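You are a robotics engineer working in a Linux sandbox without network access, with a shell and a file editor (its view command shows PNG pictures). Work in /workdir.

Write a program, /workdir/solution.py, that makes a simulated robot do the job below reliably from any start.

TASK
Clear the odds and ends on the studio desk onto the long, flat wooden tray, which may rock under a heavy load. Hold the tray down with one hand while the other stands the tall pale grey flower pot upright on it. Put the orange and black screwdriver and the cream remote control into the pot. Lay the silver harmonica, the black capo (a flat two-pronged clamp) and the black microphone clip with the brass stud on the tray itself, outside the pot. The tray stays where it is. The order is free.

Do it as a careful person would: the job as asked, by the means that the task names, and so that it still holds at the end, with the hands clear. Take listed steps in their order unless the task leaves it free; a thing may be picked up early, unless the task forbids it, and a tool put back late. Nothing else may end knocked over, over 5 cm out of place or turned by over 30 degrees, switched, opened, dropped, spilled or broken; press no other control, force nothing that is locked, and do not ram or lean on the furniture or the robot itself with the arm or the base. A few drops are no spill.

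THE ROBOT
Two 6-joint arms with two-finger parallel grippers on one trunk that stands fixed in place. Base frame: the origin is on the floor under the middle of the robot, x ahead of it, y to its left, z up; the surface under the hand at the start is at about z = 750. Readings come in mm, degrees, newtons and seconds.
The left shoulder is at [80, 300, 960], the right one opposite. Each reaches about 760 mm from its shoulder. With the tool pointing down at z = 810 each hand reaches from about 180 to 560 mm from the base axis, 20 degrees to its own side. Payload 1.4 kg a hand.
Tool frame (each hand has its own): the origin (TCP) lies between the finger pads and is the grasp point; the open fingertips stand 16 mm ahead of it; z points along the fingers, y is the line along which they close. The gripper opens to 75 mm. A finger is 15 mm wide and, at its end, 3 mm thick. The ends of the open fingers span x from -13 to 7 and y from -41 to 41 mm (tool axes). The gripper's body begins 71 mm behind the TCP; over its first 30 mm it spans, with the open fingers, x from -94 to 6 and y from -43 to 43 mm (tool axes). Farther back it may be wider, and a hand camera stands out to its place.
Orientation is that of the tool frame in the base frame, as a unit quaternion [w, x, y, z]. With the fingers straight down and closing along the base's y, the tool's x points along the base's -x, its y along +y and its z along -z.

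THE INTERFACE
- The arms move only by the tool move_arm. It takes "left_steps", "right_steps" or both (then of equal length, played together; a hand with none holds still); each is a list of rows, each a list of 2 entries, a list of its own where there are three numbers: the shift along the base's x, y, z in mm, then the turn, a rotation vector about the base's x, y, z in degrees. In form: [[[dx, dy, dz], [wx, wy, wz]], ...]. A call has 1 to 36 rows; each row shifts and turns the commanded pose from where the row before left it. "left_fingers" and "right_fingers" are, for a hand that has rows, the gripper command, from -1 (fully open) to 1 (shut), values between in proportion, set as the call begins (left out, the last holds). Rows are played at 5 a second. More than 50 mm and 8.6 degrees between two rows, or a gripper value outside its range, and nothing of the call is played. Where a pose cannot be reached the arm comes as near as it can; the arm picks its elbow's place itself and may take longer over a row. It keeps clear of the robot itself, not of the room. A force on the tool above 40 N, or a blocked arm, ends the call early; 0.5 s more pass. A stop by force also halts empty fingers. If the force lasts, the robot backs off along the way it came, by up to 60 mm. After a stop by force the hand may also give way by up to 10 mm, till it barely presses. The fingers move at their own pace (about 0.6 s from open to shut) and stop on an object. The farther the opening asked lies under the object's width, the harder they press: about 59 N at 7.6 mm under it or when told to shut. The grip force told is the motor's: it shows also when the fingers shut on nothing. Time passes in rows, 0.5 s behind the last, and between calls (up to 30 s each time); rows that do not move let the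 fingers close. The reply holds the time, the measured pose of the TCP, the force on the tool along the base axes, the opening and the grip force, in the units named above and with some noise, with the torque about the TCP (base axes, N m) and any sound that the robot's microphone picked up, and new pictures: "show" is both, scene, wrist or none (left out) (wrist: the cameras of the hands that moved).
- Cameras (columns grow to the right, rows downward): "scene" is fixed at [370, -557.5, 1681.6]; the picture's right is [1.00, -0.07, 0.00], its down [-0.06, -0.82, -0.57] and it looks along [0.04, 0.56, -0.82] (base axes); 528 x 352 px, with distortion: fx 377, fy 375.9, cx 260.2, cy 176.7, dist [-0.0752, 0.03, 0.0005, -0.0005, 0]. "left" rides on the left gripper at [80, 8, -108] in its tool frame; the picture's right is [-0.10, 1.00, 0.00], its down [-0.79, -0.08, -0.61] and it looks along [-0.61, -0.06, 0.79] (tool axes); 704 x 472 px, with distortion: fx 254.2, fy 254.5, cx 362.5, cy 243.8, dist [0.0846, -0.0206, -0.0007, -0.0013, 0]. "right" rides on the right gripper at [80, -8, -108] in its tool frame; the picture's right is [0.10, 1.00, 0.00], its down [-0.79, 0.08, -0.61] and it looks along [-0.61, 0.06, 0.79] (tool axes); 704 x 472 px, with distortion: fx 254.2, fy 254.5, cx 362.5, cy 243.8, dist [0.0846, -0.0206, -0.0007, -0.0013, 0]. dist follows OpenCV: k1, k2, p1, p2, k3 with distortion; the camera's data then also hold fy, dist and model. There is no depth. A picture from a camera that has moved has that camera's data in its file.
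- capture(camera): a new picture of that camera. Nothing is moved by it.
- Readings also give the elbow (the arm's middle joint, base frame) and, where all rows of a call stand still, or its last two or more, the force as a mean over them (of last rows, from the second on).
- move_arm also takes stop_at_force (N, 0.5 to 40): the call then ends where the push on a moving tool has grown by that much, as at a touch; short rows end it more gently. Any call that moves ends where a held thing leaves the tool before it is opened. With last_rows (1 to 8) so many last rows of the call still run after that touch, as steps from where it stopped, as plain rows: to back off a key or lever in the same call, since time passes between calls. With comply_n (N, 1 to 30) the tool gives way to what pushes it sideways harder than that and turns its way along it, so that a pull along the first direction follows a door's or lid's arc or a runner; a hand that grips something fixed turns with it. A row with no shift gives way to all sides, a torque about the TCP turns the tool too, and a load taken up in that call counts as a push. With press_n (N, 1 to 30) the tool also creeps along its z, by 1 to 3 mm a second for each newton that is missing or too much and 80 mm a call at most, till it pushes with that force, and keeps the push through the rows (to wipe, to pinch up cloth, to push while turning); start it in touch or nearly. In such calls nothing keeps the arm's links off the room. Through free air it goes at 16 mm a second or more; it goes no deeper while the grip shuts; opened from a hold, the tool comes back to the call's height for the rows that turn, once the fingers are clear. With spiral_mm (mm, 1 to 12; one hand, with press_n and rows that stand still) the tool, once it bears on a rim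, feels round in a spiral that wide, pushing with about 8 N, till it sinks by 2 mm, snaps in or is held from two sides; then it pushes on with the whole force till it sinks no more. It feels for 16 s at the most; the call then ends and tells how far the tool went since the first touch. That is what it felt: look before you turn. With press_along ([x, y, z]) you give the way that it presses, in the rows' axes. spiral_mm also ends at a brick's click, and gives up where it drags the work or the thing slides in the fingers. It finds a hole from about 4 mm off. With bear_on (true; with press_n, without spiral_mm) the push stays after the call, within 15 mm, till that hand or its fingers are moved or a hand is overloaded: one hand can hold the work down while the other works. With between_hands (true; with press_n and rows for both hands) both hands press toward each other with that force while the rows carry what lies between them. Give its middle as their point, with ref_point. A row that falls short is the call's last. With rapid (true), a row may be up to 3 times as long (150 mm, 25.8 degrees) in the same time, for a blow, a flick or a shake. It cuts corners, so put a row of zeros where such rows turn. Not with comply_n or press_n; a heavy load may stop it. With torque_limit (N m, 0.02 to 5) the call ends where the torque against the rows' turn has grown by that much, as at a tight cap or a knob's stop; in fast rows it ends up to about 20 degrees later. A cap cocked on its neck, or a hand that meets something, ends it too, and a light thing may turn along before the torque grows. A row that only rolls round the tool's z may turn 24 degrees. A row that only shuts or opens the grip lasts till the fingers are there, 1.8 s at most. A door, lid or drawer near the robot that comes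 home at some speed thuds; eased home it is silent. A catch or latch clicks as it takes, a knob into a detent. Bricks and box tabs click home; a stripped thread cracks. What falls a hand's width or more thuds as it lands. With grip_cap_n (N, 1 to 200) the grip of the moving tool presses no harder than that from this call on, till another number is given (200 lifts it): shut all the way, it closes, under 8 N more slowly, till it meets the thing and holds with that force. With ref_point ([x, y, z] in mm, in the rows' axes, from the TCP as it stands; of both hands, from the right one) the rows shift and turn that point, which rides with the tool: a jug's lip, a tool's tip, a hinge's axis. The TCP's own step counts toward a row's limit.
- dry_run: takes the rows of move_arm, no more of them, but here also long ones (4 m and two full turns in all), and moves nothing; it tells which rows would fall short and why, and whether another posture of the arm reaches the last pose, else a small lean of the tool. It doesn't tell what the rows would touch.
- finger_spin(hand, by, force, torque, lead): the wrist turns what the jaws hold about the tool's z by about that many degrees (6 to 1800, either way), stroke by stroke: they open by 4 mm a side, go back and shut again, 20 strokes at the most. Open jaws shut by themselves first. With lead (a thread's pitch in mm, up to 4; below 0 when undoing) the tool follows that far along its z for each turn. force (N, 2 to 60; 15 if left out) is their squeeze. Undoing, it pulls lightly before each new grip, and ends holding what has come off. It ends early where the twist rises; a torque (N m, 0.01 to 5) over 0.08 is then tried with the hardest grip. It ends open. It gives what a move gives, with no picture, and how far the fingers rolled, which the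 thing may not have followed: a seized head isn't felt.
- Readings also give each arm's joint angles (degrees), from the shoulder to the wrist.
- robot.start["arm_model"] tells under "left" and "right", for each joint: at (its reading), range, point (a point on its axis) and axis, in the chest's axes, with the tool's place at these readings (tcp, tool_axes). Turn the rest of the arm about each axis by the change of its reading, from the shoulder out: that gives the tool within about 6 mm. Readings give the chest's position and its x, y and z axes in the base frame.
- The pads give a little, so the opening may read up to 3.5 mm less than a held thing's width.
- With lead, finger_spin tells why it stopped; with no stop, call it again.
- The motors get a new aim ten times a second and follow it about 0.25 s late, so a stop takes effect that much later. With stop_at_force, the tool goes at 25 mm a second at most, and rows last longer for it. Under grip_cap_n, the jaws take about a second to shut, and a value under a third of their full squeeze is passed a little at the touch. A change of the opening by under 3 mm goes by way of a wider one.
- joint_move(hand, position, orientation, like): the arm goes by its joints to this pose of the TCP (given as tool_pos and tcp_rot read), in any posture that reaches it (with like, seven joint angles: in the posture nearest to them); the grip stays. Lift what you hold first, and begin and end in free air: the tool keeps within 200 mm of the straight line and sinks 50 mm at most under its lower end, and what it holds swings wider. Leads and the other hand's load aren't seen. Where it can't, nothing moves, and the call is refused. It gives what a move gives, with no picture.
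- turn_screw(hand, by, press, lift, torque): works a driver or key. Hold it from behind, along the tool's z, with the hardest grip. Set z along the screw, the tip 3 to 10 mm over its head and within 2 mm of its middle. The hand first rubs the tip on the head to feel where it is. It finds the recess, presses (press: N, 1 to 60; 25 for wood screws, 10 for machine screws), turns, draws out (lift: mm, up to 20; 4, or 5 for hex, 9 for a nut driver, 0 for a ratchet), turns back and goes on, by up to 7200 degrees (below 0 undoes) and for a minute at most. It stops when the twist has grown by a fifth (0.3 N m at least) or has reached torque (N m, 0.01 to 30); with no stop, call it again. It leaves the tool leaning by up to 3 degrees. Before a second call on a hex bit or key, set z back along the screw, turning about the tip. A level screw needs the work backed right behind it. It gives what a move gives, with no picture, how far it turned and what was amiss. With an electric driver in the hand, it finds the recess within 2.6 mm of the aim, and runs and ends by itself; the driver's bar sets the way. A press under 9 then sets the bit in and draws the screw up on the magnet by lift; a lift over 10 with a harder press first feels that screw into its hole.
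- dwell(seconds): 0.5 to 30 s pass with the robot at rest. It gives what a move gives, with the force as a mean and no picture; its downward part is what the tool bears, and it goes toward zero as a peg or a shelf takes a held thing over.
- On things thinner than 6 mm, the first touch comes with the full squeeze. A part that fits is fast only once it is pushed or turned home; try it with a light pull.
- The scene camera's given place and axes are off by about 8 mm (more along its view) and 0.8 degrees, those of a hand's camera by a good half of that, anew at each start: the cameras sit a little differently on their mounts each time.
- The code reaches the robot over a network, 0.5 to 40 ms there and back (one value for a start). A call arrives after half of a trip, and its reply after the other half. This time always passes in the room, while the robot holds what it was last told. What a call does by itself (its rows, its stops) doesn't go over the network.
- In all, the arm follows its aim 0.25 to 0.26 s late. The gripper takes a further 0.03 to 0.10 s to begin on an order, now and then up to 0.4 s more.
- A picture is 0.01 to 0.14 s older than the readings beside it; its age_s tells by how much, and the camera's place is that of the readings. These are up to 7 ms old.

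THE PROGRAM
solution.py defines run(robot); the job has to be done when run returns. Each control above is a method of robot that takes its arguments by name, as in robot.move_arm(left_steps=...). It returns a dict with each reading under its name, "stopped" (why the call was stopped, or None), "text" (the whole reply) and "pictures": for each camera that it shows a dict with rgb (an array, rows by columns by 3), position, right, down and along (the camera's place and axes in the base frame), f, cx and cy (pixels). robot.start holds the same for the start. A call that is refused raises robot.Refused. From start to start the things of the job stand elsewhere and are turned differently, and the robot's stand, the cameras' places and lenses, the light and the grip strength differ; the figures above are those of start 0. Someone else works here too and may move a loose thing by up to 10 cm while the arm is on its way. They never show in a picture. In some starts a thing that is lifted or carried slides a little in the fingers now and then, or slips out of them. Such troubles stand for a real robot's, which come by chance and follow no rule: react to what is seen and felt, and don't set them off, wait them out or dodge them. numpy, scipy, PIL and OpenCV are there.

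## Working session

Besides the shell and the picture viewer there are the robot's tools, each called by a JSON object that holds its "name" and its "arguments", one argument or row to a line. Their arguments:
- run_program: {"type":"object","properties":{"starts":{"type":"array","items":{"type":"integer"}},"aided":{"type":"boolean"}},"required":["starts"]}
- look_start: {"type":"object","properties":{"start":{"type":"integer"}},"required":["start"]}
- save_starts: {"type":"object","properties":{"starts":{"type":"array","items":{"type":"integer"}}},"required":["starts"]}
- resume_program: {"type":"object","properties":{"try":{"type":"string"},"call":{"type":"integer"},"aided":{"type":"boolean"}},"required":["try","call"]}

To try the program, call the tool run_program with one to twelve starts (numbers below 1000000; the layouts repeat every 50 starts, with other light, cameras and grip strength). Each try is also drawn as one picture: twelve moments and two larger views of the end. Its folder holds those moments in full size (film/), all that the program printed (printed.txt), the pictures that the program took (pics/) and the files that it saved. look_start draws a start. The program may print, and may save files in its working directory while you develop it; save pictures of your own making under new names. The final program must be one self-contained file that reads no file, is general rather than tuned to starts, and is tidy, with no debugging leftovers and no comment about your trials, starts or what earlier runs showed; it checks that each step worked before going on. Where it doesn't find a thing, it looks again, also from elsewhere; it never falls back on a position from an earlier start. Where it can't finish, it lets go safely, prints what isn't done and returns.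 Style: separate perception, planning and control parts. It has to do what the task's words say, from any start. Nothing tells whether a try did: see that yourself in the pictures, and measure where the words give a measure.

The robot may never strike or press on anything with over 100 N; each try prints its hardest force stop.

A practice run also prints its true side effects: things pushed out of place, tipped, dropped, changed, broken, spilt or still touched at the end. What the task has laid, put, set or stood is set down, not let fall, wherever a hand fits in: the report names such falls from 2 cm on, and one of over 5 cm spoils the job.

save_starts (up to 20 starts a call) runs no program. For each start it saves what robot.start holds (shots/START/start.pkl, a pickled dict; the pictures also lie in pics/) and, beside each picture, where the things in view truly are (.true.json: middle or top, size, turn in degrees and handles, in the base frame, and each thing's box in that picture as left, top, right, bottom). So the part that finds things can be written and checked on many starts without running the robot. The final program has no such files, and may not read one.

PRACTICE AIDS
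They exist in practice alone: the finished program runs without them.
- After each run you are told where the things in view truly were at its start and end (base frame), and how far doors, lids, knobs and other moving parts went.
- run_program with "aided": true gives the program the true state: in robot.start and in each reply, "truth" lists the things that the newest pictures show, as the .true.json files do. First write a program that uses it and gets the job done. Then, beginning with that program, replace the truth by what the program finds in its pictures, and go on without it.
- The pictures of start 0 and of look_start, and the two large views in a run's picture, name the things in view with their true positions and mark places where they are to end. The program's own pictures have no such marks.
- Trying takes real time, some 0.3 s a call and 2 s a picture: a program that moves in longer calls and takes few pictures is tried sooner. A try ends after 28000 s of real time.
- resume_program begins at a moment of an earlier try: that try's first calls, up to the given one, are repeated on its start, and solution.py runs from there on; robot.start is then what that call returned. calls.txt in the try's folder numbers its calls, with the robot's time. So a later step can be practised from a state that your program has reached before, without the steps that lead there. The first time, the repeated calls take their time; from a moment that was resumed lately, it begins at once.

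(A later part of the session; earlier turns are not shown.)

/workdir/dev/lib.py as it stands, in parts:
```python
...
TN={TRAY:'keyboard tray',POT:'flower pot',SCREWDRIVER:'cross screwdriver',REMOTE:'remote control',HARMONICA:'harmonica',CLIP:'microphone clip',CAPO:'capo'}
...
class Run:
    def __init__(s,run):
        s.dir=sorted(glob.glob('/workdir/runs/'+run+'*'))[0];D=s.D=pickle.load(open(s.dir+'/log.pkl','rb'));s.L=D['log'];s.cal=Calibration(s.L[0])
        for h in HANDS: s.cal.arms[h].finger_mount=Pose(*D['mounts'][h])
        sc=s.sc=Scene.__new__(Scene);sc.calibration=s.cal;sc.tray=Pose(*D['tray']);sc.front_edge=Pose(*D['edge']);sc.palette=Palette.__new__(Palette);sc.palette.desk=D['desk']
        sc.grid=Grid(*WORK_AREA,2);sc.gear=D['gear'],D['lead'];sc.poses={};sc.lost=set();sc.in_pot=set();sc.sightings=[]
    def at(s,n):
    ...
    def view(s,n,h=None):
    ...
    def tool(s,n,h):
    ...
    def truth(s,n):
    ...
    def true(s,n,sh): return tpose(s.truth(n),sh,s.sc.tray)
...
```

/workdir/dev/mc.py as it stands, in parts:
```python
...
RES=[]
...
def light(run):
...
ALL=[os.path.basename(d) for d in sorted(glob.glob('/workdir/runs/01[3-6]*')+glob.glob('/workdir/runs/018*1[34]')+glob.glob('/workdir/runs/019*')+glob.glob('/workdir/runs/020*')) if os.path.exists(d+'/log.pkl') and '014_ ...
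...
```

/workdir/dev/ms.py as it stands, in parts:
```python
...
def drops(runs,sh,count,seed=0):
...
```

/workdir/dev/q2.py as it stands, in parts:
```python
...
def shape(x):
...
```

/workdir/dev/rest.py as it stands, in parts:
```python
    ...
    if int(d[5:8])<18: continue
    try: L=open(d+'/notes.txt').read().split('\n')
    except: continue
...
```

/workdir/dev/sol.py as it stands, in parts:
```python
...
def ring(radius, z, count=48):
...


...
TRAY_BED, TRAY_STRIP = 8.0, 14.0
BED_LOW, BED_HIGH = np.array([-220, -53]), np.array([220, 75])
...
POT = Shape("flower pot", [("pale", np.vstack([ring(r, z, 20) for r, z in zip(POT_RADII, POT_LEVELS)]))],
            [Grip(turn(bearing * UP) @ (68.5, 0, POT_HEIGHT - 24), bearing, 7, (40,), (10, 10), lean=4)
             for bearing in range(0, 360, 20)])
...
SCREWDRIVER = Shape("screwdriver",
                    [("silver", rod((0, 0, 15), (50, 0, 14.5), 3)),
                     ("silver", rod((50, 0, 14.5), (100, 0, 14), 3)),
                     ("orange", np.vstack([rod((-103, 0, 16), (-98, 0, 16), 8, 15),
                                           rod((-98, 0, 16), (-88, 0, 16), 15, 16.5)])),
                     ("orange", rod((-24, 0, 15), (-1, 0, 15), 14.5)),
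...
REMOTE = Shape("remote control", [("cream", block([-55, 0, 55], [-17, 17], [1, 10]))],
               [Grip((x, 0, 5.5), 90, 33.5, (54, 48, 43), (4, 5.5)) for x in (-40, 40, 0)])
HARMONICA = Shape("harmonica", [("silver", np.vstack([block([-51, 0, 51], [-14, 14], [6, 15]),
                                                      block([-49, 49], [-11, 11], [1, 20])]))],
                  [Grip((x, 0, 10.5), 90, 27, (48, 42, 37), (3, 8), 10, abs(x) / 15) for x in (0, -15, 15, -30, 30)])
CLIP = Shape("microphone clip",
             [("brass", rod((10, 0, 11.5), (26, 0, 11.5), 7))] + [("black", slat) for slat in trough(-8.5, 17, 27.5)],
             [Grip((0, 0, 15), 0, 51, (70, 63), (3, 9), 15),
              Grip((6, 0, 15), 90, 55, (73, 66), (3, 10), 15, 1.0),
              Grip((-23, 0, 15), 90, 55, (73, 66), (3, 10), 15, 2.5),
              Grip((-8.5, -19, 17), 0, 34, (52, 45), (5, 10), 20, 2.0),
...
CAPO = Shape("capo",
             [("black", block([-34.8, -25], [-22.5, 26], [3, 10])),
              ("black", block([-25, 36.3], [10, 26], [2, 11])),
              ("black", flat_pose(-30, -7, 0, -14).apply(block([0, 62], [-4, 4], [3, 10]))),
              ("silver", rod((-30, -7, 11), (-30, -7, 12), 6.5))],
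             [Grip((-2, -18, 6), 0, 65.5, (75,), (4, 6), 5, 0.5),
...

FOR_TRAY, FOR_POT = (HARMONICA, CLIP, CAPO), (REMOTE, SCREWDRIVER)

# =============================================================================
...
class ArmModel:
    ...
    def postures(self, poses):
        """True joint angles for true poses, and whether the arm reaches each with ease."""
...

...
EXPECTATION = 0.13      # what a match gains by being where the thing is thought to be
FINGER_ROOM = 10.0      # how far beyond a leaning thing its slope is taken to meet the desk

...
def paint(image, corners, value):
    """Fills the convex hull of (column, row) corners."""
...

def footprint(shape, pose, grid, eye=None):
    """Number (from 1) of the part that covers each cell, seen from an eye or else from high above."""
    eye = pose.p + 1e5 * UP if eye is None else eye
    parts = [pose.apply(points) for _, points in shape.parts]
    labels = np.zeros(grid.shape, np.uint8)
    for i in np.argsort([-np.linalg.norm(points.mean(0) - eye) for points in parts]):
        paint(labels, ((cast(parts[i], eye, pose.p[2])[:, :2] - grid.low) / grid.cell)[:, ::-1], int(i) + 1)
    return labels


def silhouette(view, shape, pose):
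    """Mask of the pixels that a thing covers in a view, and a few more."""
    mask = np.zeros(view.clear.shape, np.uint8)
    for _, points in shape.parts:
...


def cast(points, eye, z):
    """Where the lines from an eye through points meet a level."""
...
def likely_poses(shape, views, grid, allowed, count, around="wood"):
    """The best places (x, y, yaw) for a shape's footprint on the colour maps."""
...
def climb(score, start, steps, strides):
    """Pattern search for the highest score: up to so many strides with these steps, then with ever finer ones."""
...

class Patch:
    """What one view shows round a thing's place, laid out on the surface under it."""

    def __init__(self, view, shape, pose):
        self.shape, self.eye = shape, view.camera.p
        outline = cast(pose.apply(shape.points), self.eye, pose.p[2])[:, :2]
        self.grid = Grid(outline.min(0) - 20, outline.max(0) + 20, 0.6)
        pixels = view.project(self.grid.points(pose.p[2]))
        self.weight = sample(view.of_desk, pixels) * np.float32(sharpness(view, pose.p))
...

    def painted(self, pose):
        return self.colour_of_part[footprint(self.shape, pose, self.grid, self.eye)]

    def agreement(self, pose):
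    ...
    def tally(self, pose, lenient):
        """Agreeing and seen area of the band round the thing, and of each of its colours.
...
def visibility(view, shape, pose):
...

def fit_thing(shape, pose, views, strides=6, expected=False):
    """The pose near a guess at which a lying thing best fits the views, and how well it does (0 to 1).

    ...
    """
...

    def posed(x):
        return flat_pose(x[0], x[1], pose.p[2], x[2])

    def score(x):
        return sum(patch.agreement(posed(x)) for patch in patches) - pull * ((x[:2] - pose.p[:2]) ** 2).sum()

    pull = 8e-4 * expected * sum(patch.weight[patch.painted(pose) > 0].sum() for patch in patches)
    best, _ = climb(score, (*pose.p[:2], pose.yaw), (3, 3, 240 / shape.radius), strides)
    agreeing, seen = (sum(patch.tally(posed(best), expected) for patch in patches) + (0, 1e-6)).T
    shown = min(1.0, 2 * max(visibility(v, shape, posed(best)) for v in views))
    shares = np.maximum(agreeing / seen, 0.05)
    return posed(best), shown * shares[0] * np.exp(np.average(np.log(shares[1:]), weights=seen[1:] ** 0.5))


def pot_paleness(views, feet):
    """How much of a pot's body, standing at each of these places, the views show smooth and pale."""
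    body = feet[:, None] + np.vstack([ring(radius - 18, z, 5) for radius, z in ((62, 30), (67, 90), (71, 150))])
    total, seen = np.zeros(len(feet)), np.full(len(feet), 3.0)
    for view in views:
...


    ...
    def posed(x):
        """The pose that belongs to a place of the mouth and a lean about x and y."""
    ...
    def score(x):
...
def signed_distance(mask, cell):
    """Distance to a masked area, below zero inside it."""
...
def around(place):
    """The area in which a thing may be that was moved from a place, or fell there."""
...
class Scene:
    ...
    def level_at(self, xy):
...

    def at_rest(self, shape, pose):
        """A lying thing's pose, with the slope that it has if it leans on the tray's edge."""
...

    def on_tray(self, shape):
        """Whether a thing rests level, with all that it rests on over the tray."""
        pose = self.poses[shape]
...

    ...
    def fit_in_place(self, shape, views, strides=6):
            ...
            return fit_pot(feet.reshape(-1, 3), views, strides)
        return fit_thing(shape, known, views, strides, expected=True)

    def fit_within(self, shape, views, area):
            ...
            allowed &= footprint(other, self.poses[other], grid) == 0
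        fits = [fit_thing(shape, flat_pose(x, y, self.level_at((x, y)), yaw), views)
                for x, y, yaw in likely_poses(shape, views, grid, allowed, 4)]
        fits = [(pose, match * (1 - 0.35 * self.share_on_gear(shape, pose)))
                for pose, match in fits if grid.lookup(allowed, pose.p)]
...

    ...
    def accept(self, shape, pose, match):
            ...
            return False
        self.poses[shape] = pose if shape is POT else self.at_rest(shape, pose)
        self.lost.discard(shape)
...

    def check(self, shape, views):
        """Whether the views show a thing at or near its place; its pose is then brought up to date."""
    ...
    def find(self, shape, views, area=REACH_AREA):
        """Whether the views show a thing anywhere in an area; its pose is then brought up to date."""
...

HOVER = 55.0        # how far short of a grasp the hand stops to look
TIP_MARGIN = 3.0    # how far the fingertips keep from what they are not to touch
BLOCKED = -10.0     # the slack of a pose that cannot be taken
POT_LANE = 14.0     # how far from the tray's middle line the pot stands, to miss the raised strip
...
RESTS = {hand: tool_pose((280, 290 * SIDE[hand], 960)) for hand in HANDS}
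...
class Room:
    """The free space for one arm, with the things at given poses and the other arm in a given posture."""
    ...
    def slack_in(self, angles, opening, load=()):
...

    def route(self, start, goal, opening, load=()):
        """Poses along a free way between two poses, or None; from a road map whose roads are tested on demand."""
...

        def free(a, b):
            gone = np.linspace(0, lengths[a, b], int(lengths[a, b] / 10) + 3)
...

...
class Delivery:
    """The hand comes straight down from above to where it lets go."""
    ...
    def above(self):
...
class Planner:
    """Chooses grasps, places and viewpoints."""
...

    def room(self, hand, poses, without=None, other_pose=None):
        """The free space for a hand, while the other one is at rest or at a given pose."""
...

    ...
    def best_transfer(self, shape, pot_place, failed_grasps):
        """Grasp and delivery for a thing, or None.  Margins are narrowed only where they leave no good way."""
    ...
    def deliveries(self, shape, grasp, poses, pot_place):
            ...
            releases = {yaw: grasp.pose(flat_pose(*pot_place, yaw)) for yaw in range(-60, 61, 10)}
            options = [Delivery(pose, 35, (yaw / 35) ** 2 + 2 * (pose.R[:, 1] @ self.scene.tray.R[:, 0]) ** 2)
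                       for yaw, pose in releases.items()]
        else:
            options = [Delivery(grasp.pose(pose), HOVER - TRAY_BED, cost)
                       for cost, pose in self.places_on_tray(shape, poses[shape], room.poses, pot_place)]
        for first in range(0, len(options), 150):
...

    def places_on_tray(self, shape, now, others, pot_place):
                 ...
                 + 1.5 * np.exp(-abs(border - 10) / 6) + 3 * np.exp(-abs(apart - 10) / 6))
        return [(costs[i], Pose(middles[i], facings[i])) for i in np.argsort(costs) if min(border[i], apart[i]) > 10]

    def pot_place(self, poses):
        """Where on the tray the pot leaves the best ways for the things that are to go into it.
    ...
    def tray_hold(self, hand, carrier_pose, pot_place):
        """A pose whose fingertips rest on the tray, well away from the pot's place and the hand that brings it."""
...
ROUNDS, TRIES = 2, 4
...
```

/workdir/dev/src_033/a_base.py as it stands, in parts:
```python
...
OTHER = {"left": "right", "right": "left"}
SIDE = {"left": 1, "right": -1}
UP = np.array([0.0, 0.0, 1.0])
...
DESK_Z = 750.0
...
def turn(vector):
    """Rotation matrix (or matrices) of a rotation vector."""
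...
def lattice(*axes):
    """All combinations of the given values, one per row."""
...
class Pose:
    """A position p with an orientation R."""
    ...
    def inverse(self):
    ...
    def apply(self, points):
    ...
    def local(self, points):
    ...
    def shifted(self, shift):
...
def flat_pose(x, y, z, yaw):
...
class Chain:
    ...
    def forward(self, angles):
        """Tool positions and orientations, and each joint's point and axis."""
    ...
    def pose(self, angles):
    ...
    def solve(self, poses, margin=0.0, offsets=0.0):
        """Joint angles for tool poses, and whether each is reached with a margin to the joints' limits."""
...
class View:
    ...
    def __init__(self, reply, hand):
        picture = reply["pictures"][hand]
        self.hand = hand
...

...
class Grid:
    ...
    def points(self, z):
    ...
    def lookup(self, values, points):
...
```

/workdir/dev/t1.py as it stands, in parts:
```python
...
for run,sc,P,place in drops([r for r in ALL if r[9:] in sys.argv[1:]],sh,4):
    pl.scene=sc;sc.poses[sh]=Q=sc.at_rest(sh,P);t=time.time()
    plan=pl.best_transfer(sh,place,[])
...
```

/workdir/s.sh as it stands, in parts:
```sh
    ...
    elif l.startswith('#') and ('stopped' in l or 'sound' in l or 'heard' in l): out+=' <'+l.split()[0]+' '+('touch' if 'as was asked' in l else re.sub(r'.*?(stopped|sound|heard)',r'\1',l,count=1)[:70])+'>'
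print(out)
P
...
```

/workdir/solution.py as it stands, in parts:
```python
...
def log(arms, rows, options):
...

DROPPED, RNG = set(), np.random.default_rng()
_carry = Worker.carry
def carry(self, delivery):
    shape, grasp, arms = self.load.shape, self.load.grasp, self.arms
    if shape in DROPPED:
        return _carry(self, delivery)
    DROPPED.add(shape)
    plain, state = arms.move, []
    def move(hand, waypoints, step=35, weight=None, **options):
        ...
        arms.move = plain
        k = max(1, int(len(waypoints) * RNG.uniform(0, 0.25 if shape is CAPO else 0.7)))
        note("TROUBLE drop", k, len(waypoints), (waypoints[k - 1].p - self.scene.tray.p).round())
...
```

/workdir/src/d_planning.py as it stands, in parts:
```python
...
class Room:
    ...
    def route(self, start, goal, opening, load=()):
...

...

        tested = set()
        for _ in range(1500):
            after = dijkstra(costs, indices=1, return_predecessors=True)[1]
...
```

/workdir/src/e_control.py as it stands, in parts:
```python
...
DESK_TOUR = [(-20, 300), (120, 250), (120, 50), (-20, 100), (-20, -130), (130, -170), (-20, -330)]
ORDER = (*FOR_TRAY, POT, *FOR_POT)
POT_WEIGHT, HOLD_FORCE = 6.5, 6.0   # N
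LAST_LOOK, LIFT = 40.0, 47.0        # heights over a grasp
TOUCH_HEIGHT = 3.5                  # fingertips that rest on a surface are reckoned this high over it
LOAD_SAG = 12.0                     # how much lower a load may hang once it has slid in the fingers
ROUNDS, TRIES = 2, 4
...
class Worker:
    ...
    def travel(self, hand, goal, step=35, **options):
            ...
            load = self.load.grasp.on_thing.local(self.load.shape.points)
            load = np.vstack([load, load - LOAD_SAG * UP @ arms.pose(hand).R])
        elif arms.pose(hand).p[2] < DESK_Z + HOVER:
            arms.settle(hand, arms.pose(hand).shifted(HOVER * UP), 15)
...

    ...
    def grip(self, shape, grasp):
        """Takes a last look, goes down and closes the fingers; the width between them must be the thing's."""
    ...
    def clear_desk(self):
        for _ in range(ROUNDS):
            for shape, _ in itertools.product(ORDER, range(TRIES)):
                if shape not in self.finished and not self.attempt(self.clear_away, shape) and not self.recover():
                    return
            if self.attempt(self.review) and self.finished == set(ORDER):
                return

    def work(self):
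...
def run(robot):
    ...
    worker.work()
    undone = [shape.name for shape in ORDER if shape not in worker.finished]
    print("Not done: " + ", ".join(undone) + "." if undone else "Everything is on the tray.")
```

View /workdir/pics/a.png

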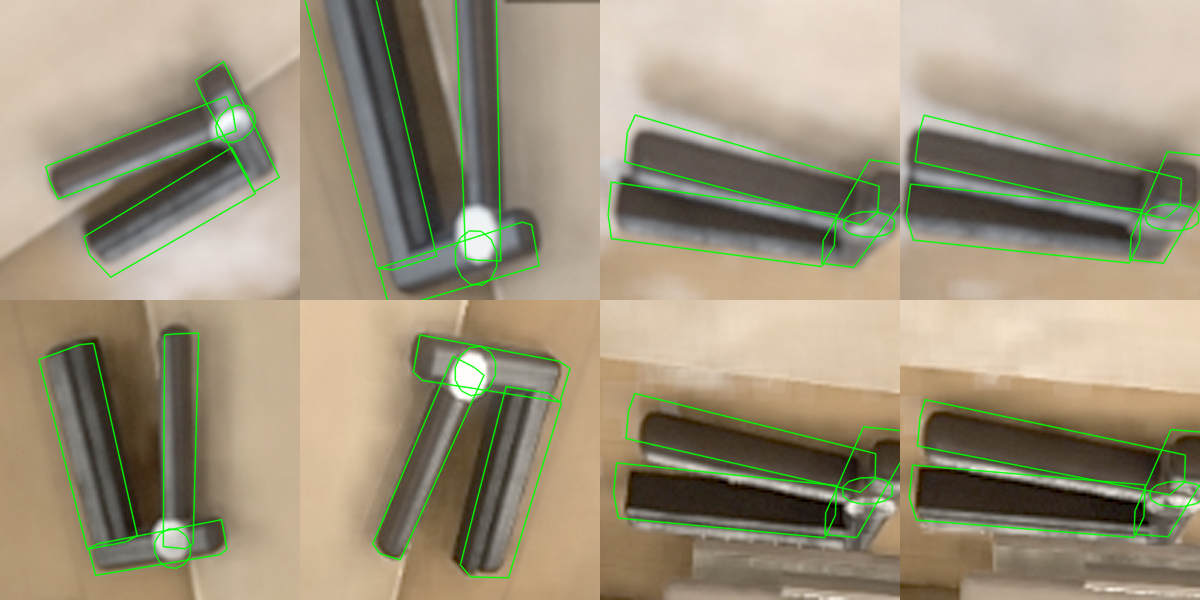

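```bash
cd /workdir && python - <<'E'
from dev.ed import sub
sub('c',
('''    def at_rest(self''','''    def on_tray(self, shape):
'''),'',
'''pose if shape is POT else self.at_rest(shape, pose)''','pose',
'''FINGER_ROOM = 10.0 ''','''FINGER_ROOM = 8.0  ''',
('''def footprint(''','''def silhouette('''),
'''def footprint(shape, pose, grid, eye=None, level=0.0):
    """Number (from 1) of the part that covers each cell on a level, seen from an eye or else from high above."""
    eye = pose.p + 1e6 * UP if eye is None else eye
    parts = [pose.apply(points) for _, points in shape.parts]
    labels = np.zeros(grid.shape, np.uint8)
    for i in np.argsort([-np.linalg.norm(points.mean(0) - eye) for points in parts]):
        paint(labels, ((cast(parts[i], eye, level)[:, :2] - grid.low) / grid.cell)[:, ::-1], int(i) + 1)
    return labels


''',
'''class Patch:
''','''def resting_pose(shape, tray, x, y, yaw, bias=0.0):
    """How a thing lies at a place: on the desk, on the tray, or leaning on the tray's edge.

    Near the places where it would tip from one to the other, a bias above zero decides for leaning.
    """
    flat = flat_pose(x, y, DESK_Z, yaw)
    underside = tray.local(flat.apply(shape.points[shape.points[:, 2] < 5]))[:, :2]
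    beyond, bias = abs(underside.mean(0)) - BED_HIGH, np.clip(bias, -6, 6)
    if beyond.max() < -bias:
        return flat.shifted(TRAY_BED * UP)
    if (abs(underside) - BED_HIGH).max(1).min() > bias / 2 - 4:
        return flat
    axis = beyond.argmax()
    outward = tray.R[:, axis] * np.sign(underside[0, axis])
    foot = abs(underside[:, axis]).max() + FINGER_ROOM
    slope = TRAY_BED / max(foot - BED_HIGH[axis], 25)
    rise = slope * (foot - (flat.p - tray.p) @ outward)
    return Pose(flat.p + rise * UP, turn(np.degrees(slope) * np.cross(UP, outward)) @ flat.R)


class Patch:
''',
'''        self.shape, self.eye = shape, view.camera.p
        outline = cast(pose.apply(shape.points), self.eye, pose.p[2])[:, :2]
''','''        self.shape, self.eye, self.level = shape, view.camera.p, pose.p[2]
        outline = cast(pose.apply(shape.points), self.eye, self.level)[:, :2]
''',
'''self.grid.points(pose.p[2]))''','''self.grid.points(self.level))''',
'''footprint(self.shape, pose, self.grid, self.eye)''','''footprint(self.shape, pose, self.grid, self.eye, self.level)''',
'''def fit_thing(shape, pose, views, strides''','''def fit_thing(shape, pose, tray, views, strides''',
('''    def posed(x):
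        return flat_pose(x[0]''','''def pot_paleness('''),
'''    def score(x):
        trial, straying = resting_pose(shape, tray, *x), (x - guess)[[0, 1, 3]]
        return sum(patch.agreement(trial) for patch in patches) - pull * straying @ straying

    guess = np.array([*pose.p[:2], pose.yaw, 6 if pose.tilt > 1 else -6])
    pull = 8e-4 * expected * sum(patch.weight[patch.painted(pose) > 0].sum() for patch in patches)
    best, _ = climb(score, guess, (3, 3, 240 / shape.radius, 12), strides)
    best = resting_pose(shape, tray, *best)
    agreeing, seen = (sum(patch.tally(best, expected) for patch in patches) + (0, 1e-6)).T
    shown = min(1.0, 2 * max(visibility(v, shape, best) for v in views))
    shares = np.maximum(agreeing / seen, 0.05)
    return best, shown * shares[0] * np.exp(np.average(np.log(shares[1:]), weights=seen[1:] ** 0.5))


''',
'''fit_thing(shape, known, views, strides''','''fit_thing(shape, known, self.tray, views, strides''',
'''        fits = [fit_thing(shape, flat_pose(x, y, self.level_at((x, y)), yaw), views)
                for x, y, yaw in likely_poses(shape, views, grid, allowed, 4)]
''','''        fits = [fit_thing(shape, resting_pose(shape, self.tray, *place), self.tray, views)
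                for place in likely_poses(shape, views, grid, allowed, 4)]
''')
E
grep -n -A3 "def yaw\|def tilt" src/a_base.py; sed -i 's/sc.at_rest(sh,P)/resting_pose(sh,sc.tray,*P.p[:2],P.yaw)/' dev/ms.py dev/t1.py
cd dev; cat > t2.py <<'E'
from lib import *
sol.note=lambda *a:None
Q=[];sol.seen=lambda sc,sh,P,q:Q.append(q)
for run,sh,ns in (('035_start112',CAPO,(155,158,160,162,164,168,170,174,176,178)),('033_start62',CAPO,(82,87,92)),('033_start65',CAPO,'capo'),('035_start112',HARMONICA,'harm'),('033_start62',CLIP,'micr'),('035_start68',REMOTE,'remo')):
  R=Run(run);sc=R.sc;print(run,sh.name)
  if isinstance(ns,str):
    import re
    ns=[int(m[2]) for l in open(R.dir+'/notes.txt') if (m:=re.match(r'\s*seen '+ns+r'.*tilt (\d+) @ (\d+)',l)) and 3<int(m[1])]
    ns=[n-1 if R.L[n-1].get('pictures') and len(R.L[n-1]['pictures'])==1 and R.L[n].get('pictures') and np.linalg.norm(R.tool(n,[*R.L[n]['pictures']][0]).p[0]-280)<10 else n for n in ns]
  for n in ns:
    v=R.view(n);P=R.true(n,sh)
    ok=sc.check(sh,[v]) if sh in sc.poses else sc.find(sh,[v],around(P.p))
    E=sc.poses.get(sh,P);print('  ',n,ok,round(Q[-1],2),(E.p-P.p).round(1),round((E.yaw-P.yaw+90)%180-90),'tilt',round(E.tilt),R.truth(n)[TN[sh]]['tilt'],sc.tray.local(P.p)[:2].round())
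  del R
E
python t2.py
```

```text
84:    def yaw(self):
85-        return np.degrees(np.arctan2(self.R[1, 0], self.R[0, 0]))
86-
87-    @property
88:    def tilt(self):
89-        return np.degrees(np.arctan2(np.hypot(*self.R[:2, 2]), self.R[2, 2]))
90-
91-
035_start112 capo
   155 True 0.46 [-3.4  1.2  8.1] 1 tilt 13 17 [51. 78.]Traceback (most recent call last):
  File "/workdir/dev/t2.py", line 12, in <module>
    ok=sc.check(sh,[v]) if sh in sc.poses else sc.find(sh,[v],around(P.p))
       ~~~~~~~~^^^^^^^^
  File "/workdir/dev/sol.py", line 1124, in check
    fits.append(self.fit_within(shape, views, around(self.poses[shape].p)))
                ~~~~~~~~~~~~~~~^^^^^^^^^^^^^^^^^^^^^^^^^^^^^^^^^^^^^^^^^^^
  File "/workdir/dev/sol.py", line 1093, in fit_within
    fits = [(pose, match * (1 - 0.35 * self.share_on_gear(shape, pose)))
                                       ~~~~~~~~~~~~~~~~~~^^^^^^^^^^^^^
  File "/workdir/dev/sol.py", line 1102, in share_on_gear
    return (self.grid.lookup(self.gear_distances()[0], pose.apply(0.7 * shape.points)) < 0).mean()
                             ~~~~~~~~~~~~~~~~~~~^^
  File "/workdir/dev/sol.py", line 1173, in gear_distances
    masks = {view: view.of_desk.copy() for view in self.overview}
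                                                   ^^^^^^^^^^^^^
AttributeError: 'Scene' object has no attribute 'overview'
```

```bash
cd /workdir/dev; sed -i "s/sc.gear=D\['gear'\],D\['lead'\];/sc.gear=G=D['gear'],D['lead'];sc.gear_distances=lambda:G;sc.missed=set();/" lib.py; python t2.py
```

```text
035_start112 capo
   155 True 0.46 [-3.4  1.2  8.1] 1 tilt 13 17 [51. 78.]
   158 True 0.82 [-3.4 -2.5  8.1] 2 tilt 13 17 [51. 78.]
   160 True 0.85 [-3.4  0.1  8.1] 1 tilt 13 17 [51. 78.]
   162 True 0.82 [-4.1  0.9  8.3] 1 tilt 13 17 [51. 78.]
   164 True 0.82 [-3.4 -1.4  8.1] 0 tilt 13 17 [51. 78.]
   168 True 0.85 [-3.8  0.9  8.2] 0 tilt 13 17 [51. 78.]
   170 True 0.84 [-4.5  1.6  8.4] 1 tilt 14 17 [51. 78.]
   174 True 0.88 [-4.9  0.9  8.5] 3 tilt 14 17 [51. 78.]
   176 True 0.84 [-5.6  0.1  8.6] 1 tilt 14 17 [51. 78.]
   178 True 0.85 [-5.6 -1.8  8.7] 2 tilt 14 17 [51. 78.]
033_start62 capo
   82 True 0.63 [-1.8 -1.6  6.6] 0 tilt 11 14 [40. 84.]
   87 True 0.78 [-3.6  0.6  7. ] 1 tilt 11 14 [40. 84.]
   92 True 0.8 [-2.9  2.1  6.8] 0 tilt 11 14 [40. 84.]
033_start65 capo
   65 True 0.71 [-2.   1.8 10.3] -4 tilt 17 11 [72. 69.]
   67 True 0.88 [-0.5  0.2  9.8] 0 tilt 16 11 [72. 69.]
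   69 True 0.87 [-1.2 -0.5 10.1] 1 tilt 16 11 [72. 69.]
035_start112 harmonica
   27 True 0.61 [ 3.  -2.8  5.4] 1 tilt 6 6 [-250.  -25.]
   29 True 0.92 [ 3.  -0.5  5.2] 2 tilt 5 6 [-250.  -25.]
   31 True 0.92 [1.9 0.2 5.2] 1 tilt 5 6 [-250.  -25.]
033_start62 microphone clip
   44 True 0.7 [0.1 0.4 0. ] 2 tilt 0 9 [-248.   67.]
   46 True 0.91 [ 0.1 -0.8  0. ] 2 tilt 0 9 [-248.   67.]
   48 True 0.91 [ 0.1 -0.4  0. ] 1 tilt 0 9 [-248.   67.]
035_start68 remote control
   264 True 0.71 [ 0.2 -0.8  5.6] 0 tilt 7 9 [238.  -2.]
   266 True 0.94 [-0.5 -1.1  5.5] 0 tilt 7 9 [238.  -2.]
   268 True 0.93 [0.2 0.8 5.7] 0 tilt 8 9 [238.  -2.]
```

```bash
cd /workdir && sed -n 214,236p src/a_base.py && python - <<'E'
from dev.ed import sub
sub('d',
('''    def route(self, start''','''        def free(a, b):'''),
'''    def fall_risks(self, middles):
        """How bad a fall of the load would be on each road between these places of it.

        It is the worse the higher the load is, and the nearer to the gear, the other things and the desk's edge.
        """
        grid = self.scene.grid
        gaps = [self.gear.clip(0), self.scene.front_edge.local(grid.points(DESK_Z))[..., 0].clip(0) - 25]
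        gaps += [signed_distance(footprint(shape, pose, grid) > 0, grid.cell).clip(0)
                 for shape, pose in self.poses.items()]
        hazard, risks = 1 + 3 * np.exp(-np.min(gaps, 0) / 30), 0
        for share in np.linspace(0.1, 0.9, 5):
            points = share * middles[:, None] + (1 - share) * middles
            risks += grid.lookup(hazard, points) * np.minimum(points[..., 2] - DESK_Z, 150) / 300
        return risks

    def vias(self, ends, loaded):
        """Poses to go by, round the direct way between two postures; with a load, more and lower ones."""
        between = [self.arm.chain.pose(q) for q in np.linspace(*ends, 4)]
        anchors = between + [RESTS[self.hand]]
        vias = [Pose(place.p + shift, facing.R) for place in anchors for facing in anchors
                for shift in lattice([0, -70], [0, 80 * SIDE[self.hand]], [0, 35, 90, 170])]
        if loaded:
            vias += [Pose(np.r_[place.p[:2], like.p[2]] + shift, like.R) for place in between
                     for like in {between[0], place} for shift in np.vstack([ring(30, 0, 8), ring(65, 0, 8)])]
        return vias

    def route(self, start, goal, opening, load=()):
        """Poses along a free way between two poses, or None; from a road map whose roads are tested on demand."""
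        ends, _ = self.arm.chain.solve([start, goal], offsets=self.arm.errors[:6])
        angles, reached = self.arm.postures(self.vias(ends, len(load)))
        nodes = np.vstack([ends, angles[reached]])
        slack = self.slack_in(nodes, opening, load)
        keep = np.r_[True, True, slack[2:] > 10]
        nodes, slack = nodes[keep], np.minimum(slack[keep], 10)
        places, facings, _, _ = self.arm.chain.forward(nodes)
        lengths = np.maximum(np.linalg.norm(places[:, None] - places, axis=2), 3 * abs(nodes[:, None] - nodes).max(2))
        costs = 20 + lengths * (1 + (self.fall_risks(places + facings @ np.mean(load, 0)) if len(load) else 0))

''',
'''            options = [Delivery(pose, 35, (yaw / 35) ** 2 + 2 * (pose.R[:, 1] @ self.scene.tray.R[:, 0]) ** 2)
                       for yaw, pose in releases.items()]
        else:
            options = [Delivery(grasp.pose(pose), HOVER - TRAY_BED, cost)
''','''            options = [Delivery(pose, 35, (yaw / 35) ** 2 + 2 * (pose.R[:, 1] @ self.scene.tray.R[:, 0]) ** 2)
                       for yaw, pose in releases.items()]
        else:
            options = [Delivery(grasp.pose(pose), LIFT - TRAY_BED, cost)
''',
'''HOVER = 55.0        # how far short of a grasp the hand stops to look
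''','''HOVER = 55.0        # how far short of a grasp the hand stops to look
LIFT = 47.0         # how high over the desk a thing is carried where nothing is in its way
''',
'''        return [(costs[i], Pose(middles[i], facings[i]))''',
'''        # An end of the tray is kept for a thing that is still to come from there, so that it need not pass this one.
        for along in (tray.local(others[other].p)[0] for other in others.keys() & FOR_TRAY):
            if abs(along) > BED_HIGH[0] - 20:
                costs += 4 * ((np.sign(along) * local[..., 0]).max(1) > BED_HIGH[0] - 82)
        return [(costs[i], Pose(middles[i], facings[i]))''')
sub('e',
'''LAST_LOOK, LIFT = 40.0, 47.0        # heights over a grasp''','''LAST_LOOK = 40.0                    # how far short of a grasp the last picture is taken''',
'''            load = np.vstack([load, load - LOAD_SAG * UP @ arms.pose(hand).R])
''','''            if self.load.shape is not POT:
                load = np.vstack([load, load - LOAD_SAG * UP @ arms.pose(hand).R])
''',
'''how much lower a load may hang''','''how much lower a small load may hang''',
'''            for shape, _ in itertools.product(ORDER, range(TRIES)):''','''            for shape, _ in itertools.product(self.planner.order(), range(TRIES)):''',
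'''ORDER = (*FOR_TRAY, POT, *FOR_POT)
''','')
sub('d','''    def room(self, hand, poses, without''','''    def order(self):
        """The things in the order of work.  Of those that lie beyond the tray's ends, the nearest goes first."""
        def rank(shape):
            along, across, _ = abs(self.scene.tray.local(self.scene.poses.get(shape, Pose()).p))
            return along < BED_HIGH[0] - 20, along + across / 2

        return [*sorted(FOR_TRAY, key=rank), POT, *FOR_POT]

    def room(self, hand, poses, without''')
sub('s','''FOR_TRAY, FOR_POT = (HARMONICA, CLIP, CAPO), (REMOTE, SCREWDRIVER)''','''FOR_TRAY, FOR_POT = (HARMONICA, CLIP, CAPO), (REMOTE, SCREWDRIVER)
THINGS = (*FOR_TRAY, POT, *FOR_POT)''')
E
sed -i 's/set(ORDER)/set(THINGS)/; s/in ORDER if/in THINGS if/' src/e_control.py; grep -n ORDER src/*; echo "ORDER=THINGS" >> dev/lib.py; sh build.sh
cat > dev/rt.py <<'E'
"""plan the whole job offline; show each carry"""
from mc import *
pl=Planner(None)
for run in ALL[int(sys.argv[1])::int(sys.argv[2])]:
    sc,first,end=light(run);pl.scene=sc;sc.poses=dict(first);out=run[9:]+':'
    place=pl.pot_place({s:p for s,p in first.items() if s not in FOR_TRAY})
    for sh in pl.order():
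        if sh is POT: place=pl.pot_place(sc.poses)
        plan=pl.best_transfer(sh,place,[])
        if not plan: out+=f' {sh.name[:4]} NONE';continue
        g,d=plan;c=RES[-1][0];other=pl.tray_hold(OTHER[g.hand],d.release,place) if sh is POT else None
        P=sc.poses.pop(sh);a=g.pose(P,LIFT);load=g.on_thing.local(sh.points)
        if sh is not POT: load=np.vstack([load,load-LOAD_SAG*UP@a.R])
        t=time.time();r=pl.room(g.hand,sc.poses,other_pose=other).route(a,d.above,g.grip.width,load);t=time.time()-t
        E=d.release@g.on_thing.inverse()
        if sh in FOR_POT: sc.in_pot.add(sh)
        else: sc.poses[sh]=E
        if not r: out+=f' {sh.name[:4]} NOROUTE';continue
        T=[(q@g.on_thing.inverse()).apply(sh.points) for q in r];h=np.array([p[:,2].min()-750 for p in T])
        out+=f' {sh.name[:4]} c{c:.0f}'+(f' up@{(T[np.argmax(h>80)].mean(0)-sc.tray.p)[:2].astype(int).tolist()} n{(h>80).sum()}/{len(h)}' if sh in FOR_POT else f'>{sc.tray.local(E.p)[0]:.0f} h{h.max():.0f}')+(f' {t:.0f}s' if t>2 else '')+','
    print(out.replace(', ',','),flush=True)
E
cd dev; (timeout 570 python rt.py 0 2 > /tmp/a1 2>&1 &) ; timeout 570 python rt.py 1 2; sleep 15; cat /tmp/a1
```

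```text
    return values.reshape((-1,) + image.shape[2:])[:len(flat)].reshape(pixels.shape[:-1] + image.shape[2:])


class Grid:
    """Square cells over a part of the desk: rows along x, columns along y."""

    def __init__(self, low, high, cell):
        self.low, self.cell = np.array(low, float), cell
        self.xy = np.stack(np.meshgrid(np.arange(low[0], high[0], cell), np.arange(low[1], high[1], cell),
                                       indexing="ij"), -1).astype(float)
        self.shape = self.xy.shape[:2]

    def points(self, z):
        return np.dstack([self.xy, np.broadcast_to(z, self.shape)])

    def lookup(self, values, points):
        cells = np.rint((points[..., :2] - self.low) / self.cell).astype(int)
        return values[np.clip(cells[..., 0], 0, self.shape[0] - 1), np.clip(cells[..., 1], 0, self.shape[1] - 1)]


WORK_AREA = ((240, -640), (780, 640))
REACH_AREA = ((240, -590), (780, 560))

2: harm c5>-110 h49,micr c3>-180 h47,capo c7>160 h49,flow c0>30 h49,remo c4 up@[3,-247] n20/34,scre c1 up@[124,159] n20/29,
5: micr c5>-110 h47,harm c4>-180 h55,capo c8>160 h52,flow c1>30 h51,remo c6 up@[-36,-332] n23/27,scre c1 up@[117,171] n21/32,
6: micr c5>-110 h47,harm c4>-180 h53,capo c9>160 h52,flow c1>30 h53,remo NOROUTE scre c1 up@[125,227] n27/31,
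10: micr c5>-110 h47,harm c7>-180 h88,capo c8>160 h53,flow c1>30 h50,remo c7 up@[-65,-278] n20/23,scre c1 up@[121,181] n25/31,
7: harm c6>-120 h56,micr c4>-180 h49,capo c7>160 h50,flow c1>30 h53,remo c5 up@[-43,-286] n21/41 6s,scre c1 up@[117,179] n26/33,
12: micr c4>-110 h48,harm c4>-180 h49,capo c9>160 h52,flow c2>30 h50,remo c7 up@[-29,-304] n25/31,scre c3 up@[123,135] n18/32,
29: harm c6>-120 h50,micr c6>-180 h49,capo c9>160 h52,flow c2>30 h51,remo c7 up@[-50,-282] n22/25,scre c2 up@[115,182] n26/33,
13: micr c6>-110 h47,harm c3>-180 h50,capo c9>160 h52,flow c1>30 h52,remo c5 up@[-41,-336] n22/25,scre c1 up@[114,184] n27/29,
15: micr c5>-110 h47,harm c4>-180 h49,capo c9>160 h52,flow c1>30 h51,remo c6 up@[-40,-315] n22/24,scre c2 up@[131,156] n22/31,
17: micr c4>-110 h48,harm c4>-180 h56,capo c7>160 h49,flow c0>30 h50,remo NOROUTE scre c1 up@[130,135] n18/31,
19: micr c5>-110 h47,harm c4>-180 h56,capo c8>160 h49,flow c0>30 h50,remo c6 up@[-41,-303] n21/26,scre c1 up@[133,130] n18/31,
22: micr c5>-110 h47,harm c4>-180 h52,capo c8>160 h49,flow c1>30 h50,remo c12 up@[-53,-273] n20/22,scre c1 up@[134,143] n21/27,
1: micr c5>-110 h47,harm c3>-180 h50,capo c10>160 h52,flow c1>30 h53,remo c5 up@[33,-245] n19/47 6s,scre c1 up@[114,181] n26/33,
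4: harm c6>-120 h50,micr c4>-180 h48,capo c9>160 h49,flow c2>30 h49,remo c10 up@[-54,-263] n20/22,scre c3 up@[113,201] n21/30,
3: micr c5>-110 h47,harm c3>-180 h52,capo c12>-30 h49,flow c1>85 h54,remo c15 up@[-65,-298] n21/23,scre c12 up@[135,105] n22/26,
9: micr c5>-110 h47,harm c4>-180 h56,capo c12>170 h49,flow c0>60 h51,remo c10 up@[-59,-296] n23/25,scre c6 up@[124,130] n22/23,
11: micr c5>-110 h47,harm c4>-180 h52,capo c8>160 h52,flow c2>30 h51,remo c7 up@[-50,-295] n25/28,scre c2 up@[117,137] n19/31,
8: harm c6>-120 h49,micr c5>-180 h47,capo c11>160 h52,flow c1>30 h53,remo c4 up@[-28,-203] n20/35 3s,scre c1 up@[117,183] n26/32,
21: micr c4>-110 h47,harm c4>-180 h50,capo c8>160 h52,flow c2>29 h52,remo c7 up@[-66,-281] n22/25,scre c5 up@[113,152] n21/32,
33: micr c4>-100 h48,harm c4>-180 h56,capo c12>-20 h49,flow c1>85 h54,remo c9 up@[-62,-332] n22/23,scre c11 up@[128,107] n22/26,
14: micr c5>-110 h47,harm c4>-180 h53,capo c10>160 h53,flow c1>30 h52,remo c7 up@[-43,-288] n22/25,scre c1 up@[115,184] n26/32,
16: micr c5>-110 h47,harm c4>-180 h53,capo c9>160 h52,flow c1>30 h52,remo c4 up@[-29,-207] n20/35 2s,scre c1 up@[120,177] n26/33,
```

```bash
cd /workdir && python - <<'E'
from dev.ed import sub
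sub('d',
'''            for a, b in blocked:
                costs[a, b] = costs[b, a] = 0
            if not blocked:
''','''            for a, b in blocked:
                costs[a, b] = costs[b, a] = 0
                # The other roads from the ends of a blocked one are likely to be blocked too.
                costs[[a, b]] += 10 * (costs[[a, b]] > 0)
            if not blocked:
                Room.rounds = _  #DBG
''')
E
sed -i "s/+(f' {t:.0f}s' if t>2 else '')/+(f' {t:.0f}s i{Room.rounds}' if t>2 or Room.rounds>60 else '')/; s/out+=f' {sh.name\[:4\]} c{c:.0f}'+/out+='' if sh not in FOR_POT and h.max()<57 else f' {sh.name[:4]} c{c:.0f}'+/" dev/rt.py
cd dev; python -c "import lib"; (timeout 570 python rt.py 0 2 > /tmp/a1 2>&1 &) ; timeout 570 python rt.py 1 2; sleep 25; cat /tmp/a1
```

```text
2: remo c4 up@[3,-247] n20/33,scre c1 up@[118,223] n26/33 1s i142,
5: remo c6 up@[-37,-336] n25/29,scre c1 up@[126,165] n29/31 1s i167,
6: remo NOROUTE scre c1 up@[125,227] n27/31 1s i143,
10: harm c7>-180 h88,remo c7 up@[-65,-278] n20/23,scre c1 up@[122,161] n22/32 1s i95,
7: remo c5 up@[-52,-280] n19/39 6s i1377,scre c1 up@[118,180] n29/32 1s i77,
12: remo c7 up@[-52,-363] n24/27,scre c3 up@[117,209] n25/30 1s i77,
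29: remo c7 up@[-50,-282] n21/24,scre c2 up@[111,189] n29/32 1s i72,
13: remo c5 up@[-41,-336] n22/25,scre c1 up@[108,167] n24/29 1s i80,
15: remo c6 up@[-40,-315] n22/24,scre c2 up@[131,156] n22/31 1s i139,
17: remo NOROUTE scre c1 up@[111,229] n25/32 2s i256,
19: remo c6 up@[-53,-322] n22/25,scre c1 up@[116,224] n25/32 2s i196,
22: remo c12 up@[-53,-273] n20/22,scre c1 up@[134,143] n21/27,
1: remo c5 up@[-21,-246] n16/39 9s i1260,scre c1 up@[121,224] n27/31 1s i178,
4: remo c10 up@[-54,-263] n20/22,scre c3 up@[109,223] n24/31 1s i69,
3: remo c15 up@[-65,-298] n21/23,scre c12 up@[135,105] n22/26,
9: remo c10 up@[-45,-285] n20/23,scre c6 up@[124,130] n22/23,
11: remo c7 up@[-28,-309] n22/24,scre c2 up@[117,137] n19/31 1s i66,
8: remo c4 up@[-28,-203] n17/32 3s i475,scre c1 up@[119,179] n30/33,
21: remo c7 up@[-66,-281] n22/25,scre c5 up@[113,152] n21/32,
33: remo c9 up@[-62,-332] n22/23,scre c11 up@[128,107] n22/26,
14: remo c7 up@[-43,-288] n22/25,scre c1 up@[117,128] n18/33 1s i115,
16: remo c4 up@[-29,-207] n17/32 3s i540,scre c1 up@[128,219] n27/31 1s i139,
18: remo c7 up@[-59,-278] n21/24,scre c1 up@[118,224] n25/32 1s i122,
20: micr c6>-100 h47,harm c4>-180 h55,capo c7>160 h49,flow c1>30 h51,remo NOROUTE scre c2 up@[132,165] n23/31,
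23: micr c5>-110 h47,harm c4>-180 h49,capo c7>160 h49,flow c1>30 h50,remo c10 up@[-43,-289] n21/25,scre c1 up@[124,164] n19/29,
```

```bash
cd /workdir && pkill -f rt.py; python - <<'E'
from dev.ed import sub
sub('d',
'''                # The other roads from the ends of a blocked one are likely to be blocked too.
                costs[[a, b]] += 10 * (costs[[a, b]] > 0)
''','',
'''    def vias(self, ends, loaded):
        """Poses to go by, round the direct way between two postures; with a load, more and lower ones."""''',
'''    def vias(self, ends, loaded):
        """Poses to go by, round the direct way between two postures; more of them where a load can be kept low."""''',
'''        if loaded:
            vias += [Pose(np.r_[place.p[:2], like.p[2]] + shift, like.R) for place in between
                     for like in {between[0], place} for shift in np.vstack([ring(30, 0, 8), ring(65, 0, 8)])]
''','''        if loaded and between[-1].p[2] < between[0].p[2] + 40:
            vias += [place.shifted(shift) for place in between
                     for shift in np.vstack([ring(30, 0, 8), ring(65, 0, 8), ring(20, 15, 4)])]
''')
E
cd dev; python -c "import lib"; (timeout 570 python rt.py 0 2 > /tmp/a2 2>&1 &) ; timeout 570 python rt.py 1 2; sleep 25; cat /tmp/a2
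```

```text
2: remo c4 up@[-50,-302] n18/30,scre c1 up@[123,202] n22/31 0s i72,
5: remo c6 up@[-37,-336] n25/29,scre c1 up@[117,174] n21/33,
6: remo c5 up@[-27,-228] n17/44 3s i641,scre c1 up@[125,227] n27/31,
10: harm c7>-180 h88,remo c7 up@[-62,-271] n20/23,scre c1 up@[130,217] n28/32,
7: remo c5 up@[-43,-286] n21/41 2s i451,scre c1 up@[125,221] n27/31,
12: remo c7 up@[-52,-363] n24/27,scre c3 up@[117,210] n27/32,
29: remo c7 up@[-58,-306] n22/23,scre c2 up@[111,189] n28/31,
13: remo c5 up@[-39,-321] n24/28,scre c1 up@[114,184] n27/29,
15: harm c4>-180 h64,remo c6 up@[-40,-315] n22/24,scre c2 up@[125,222] n27/31,
17: remo c4 up@[-64,-354] n34/35 6s i1192,scre c1 up@[110,175] n20/33 1s i110,
19: remo c6 up@[-53,-322] n22/25,scre c1 up@[128,222] n27/31 1s i76,
22: remo c12 up@[-53,-273] n20/22,scre c1 up@[134,143] n22/28,
1: remo c5 up@[2,-259] n19/42 2s i436,scre c1 up@[121,224] n27/31,
4: remo c10 up@[-54,-263] n20/22,scre c3 up@[113,201] n22/31,
3: remo c15 up@[-69,-297] n21/22,scre c12 up@[129,165] n23/28,
9: remo c10 up@[-55,-290] n24/26,scre c6 up@[124,130] n24/25,
11: remo c7 up@[-28,-309] n22/24,scre c2 up@[119,141] n19/33,
8: remo c4 up@[0,-274] n19/42 3s i520,scre c1 up@[127,220] n28/32,
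21: remo c7 up@[-8,-232] n16/24,scre c5 up@[113,152] n22/33,
33: remo c9 up@[-62,-332] n22/23,scre c11 up@[115,177] n24/28,
14: remo c7 up@[-43,-288] n22/25,scre c1 up@[126,221] n28/32,
16: remo c4 up@[-73,-314] n30/31 4s i774,scre c1 up@[128,219] n27/31,
```

```bash
cd /workdir && pkill -f rt.py; sed -i 's/for _ in range(1500):/for _ in range(4000):/' src/d_planning.py && python - <<'E'
s=open('dev/drops.txt').read()
s=s.replace("DROPPED, RNG = set(), np.random.default_rng()","DROPPED, RNG = [], np.random.default_rng()\nTRIES, ROUNDS = 5, 1\n_print = print\ndef print(*a):\n    if not a[0].startswith('Trouble'): _print(*a)")
s=s.replace("if shape in DROPPED:","if DROPPED.count(shape) >= 2 or delivery.interim:").replace("DROPPED.add","DROPPED.append").replace("0.25 if shape is CAPO else 0.7","0.5 if shape is CAPO else 0.7")
open('dev/drops.txt','w').write(s)
s=open('s.sh').read()
s=s.replace("print(out)","""out=re.sub(r'<TROUBLE the [a-z ]+ slipped out of the fingers> ','',out);out=re.sub(r'<search [a-z ]+>','<S>',out).replace('TROUBLE ','');out=re.sub(r' z\\[.*?\\] ->','',out)
out=re.sub(r'( \\w{4}:\\.[0-3]\\d\\S*){3,}',' ...',out)
print(out)""")
open('s.sh','w').write(s)
E
sh build.sh dev/drops.txt
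```

```text
(no output)
```

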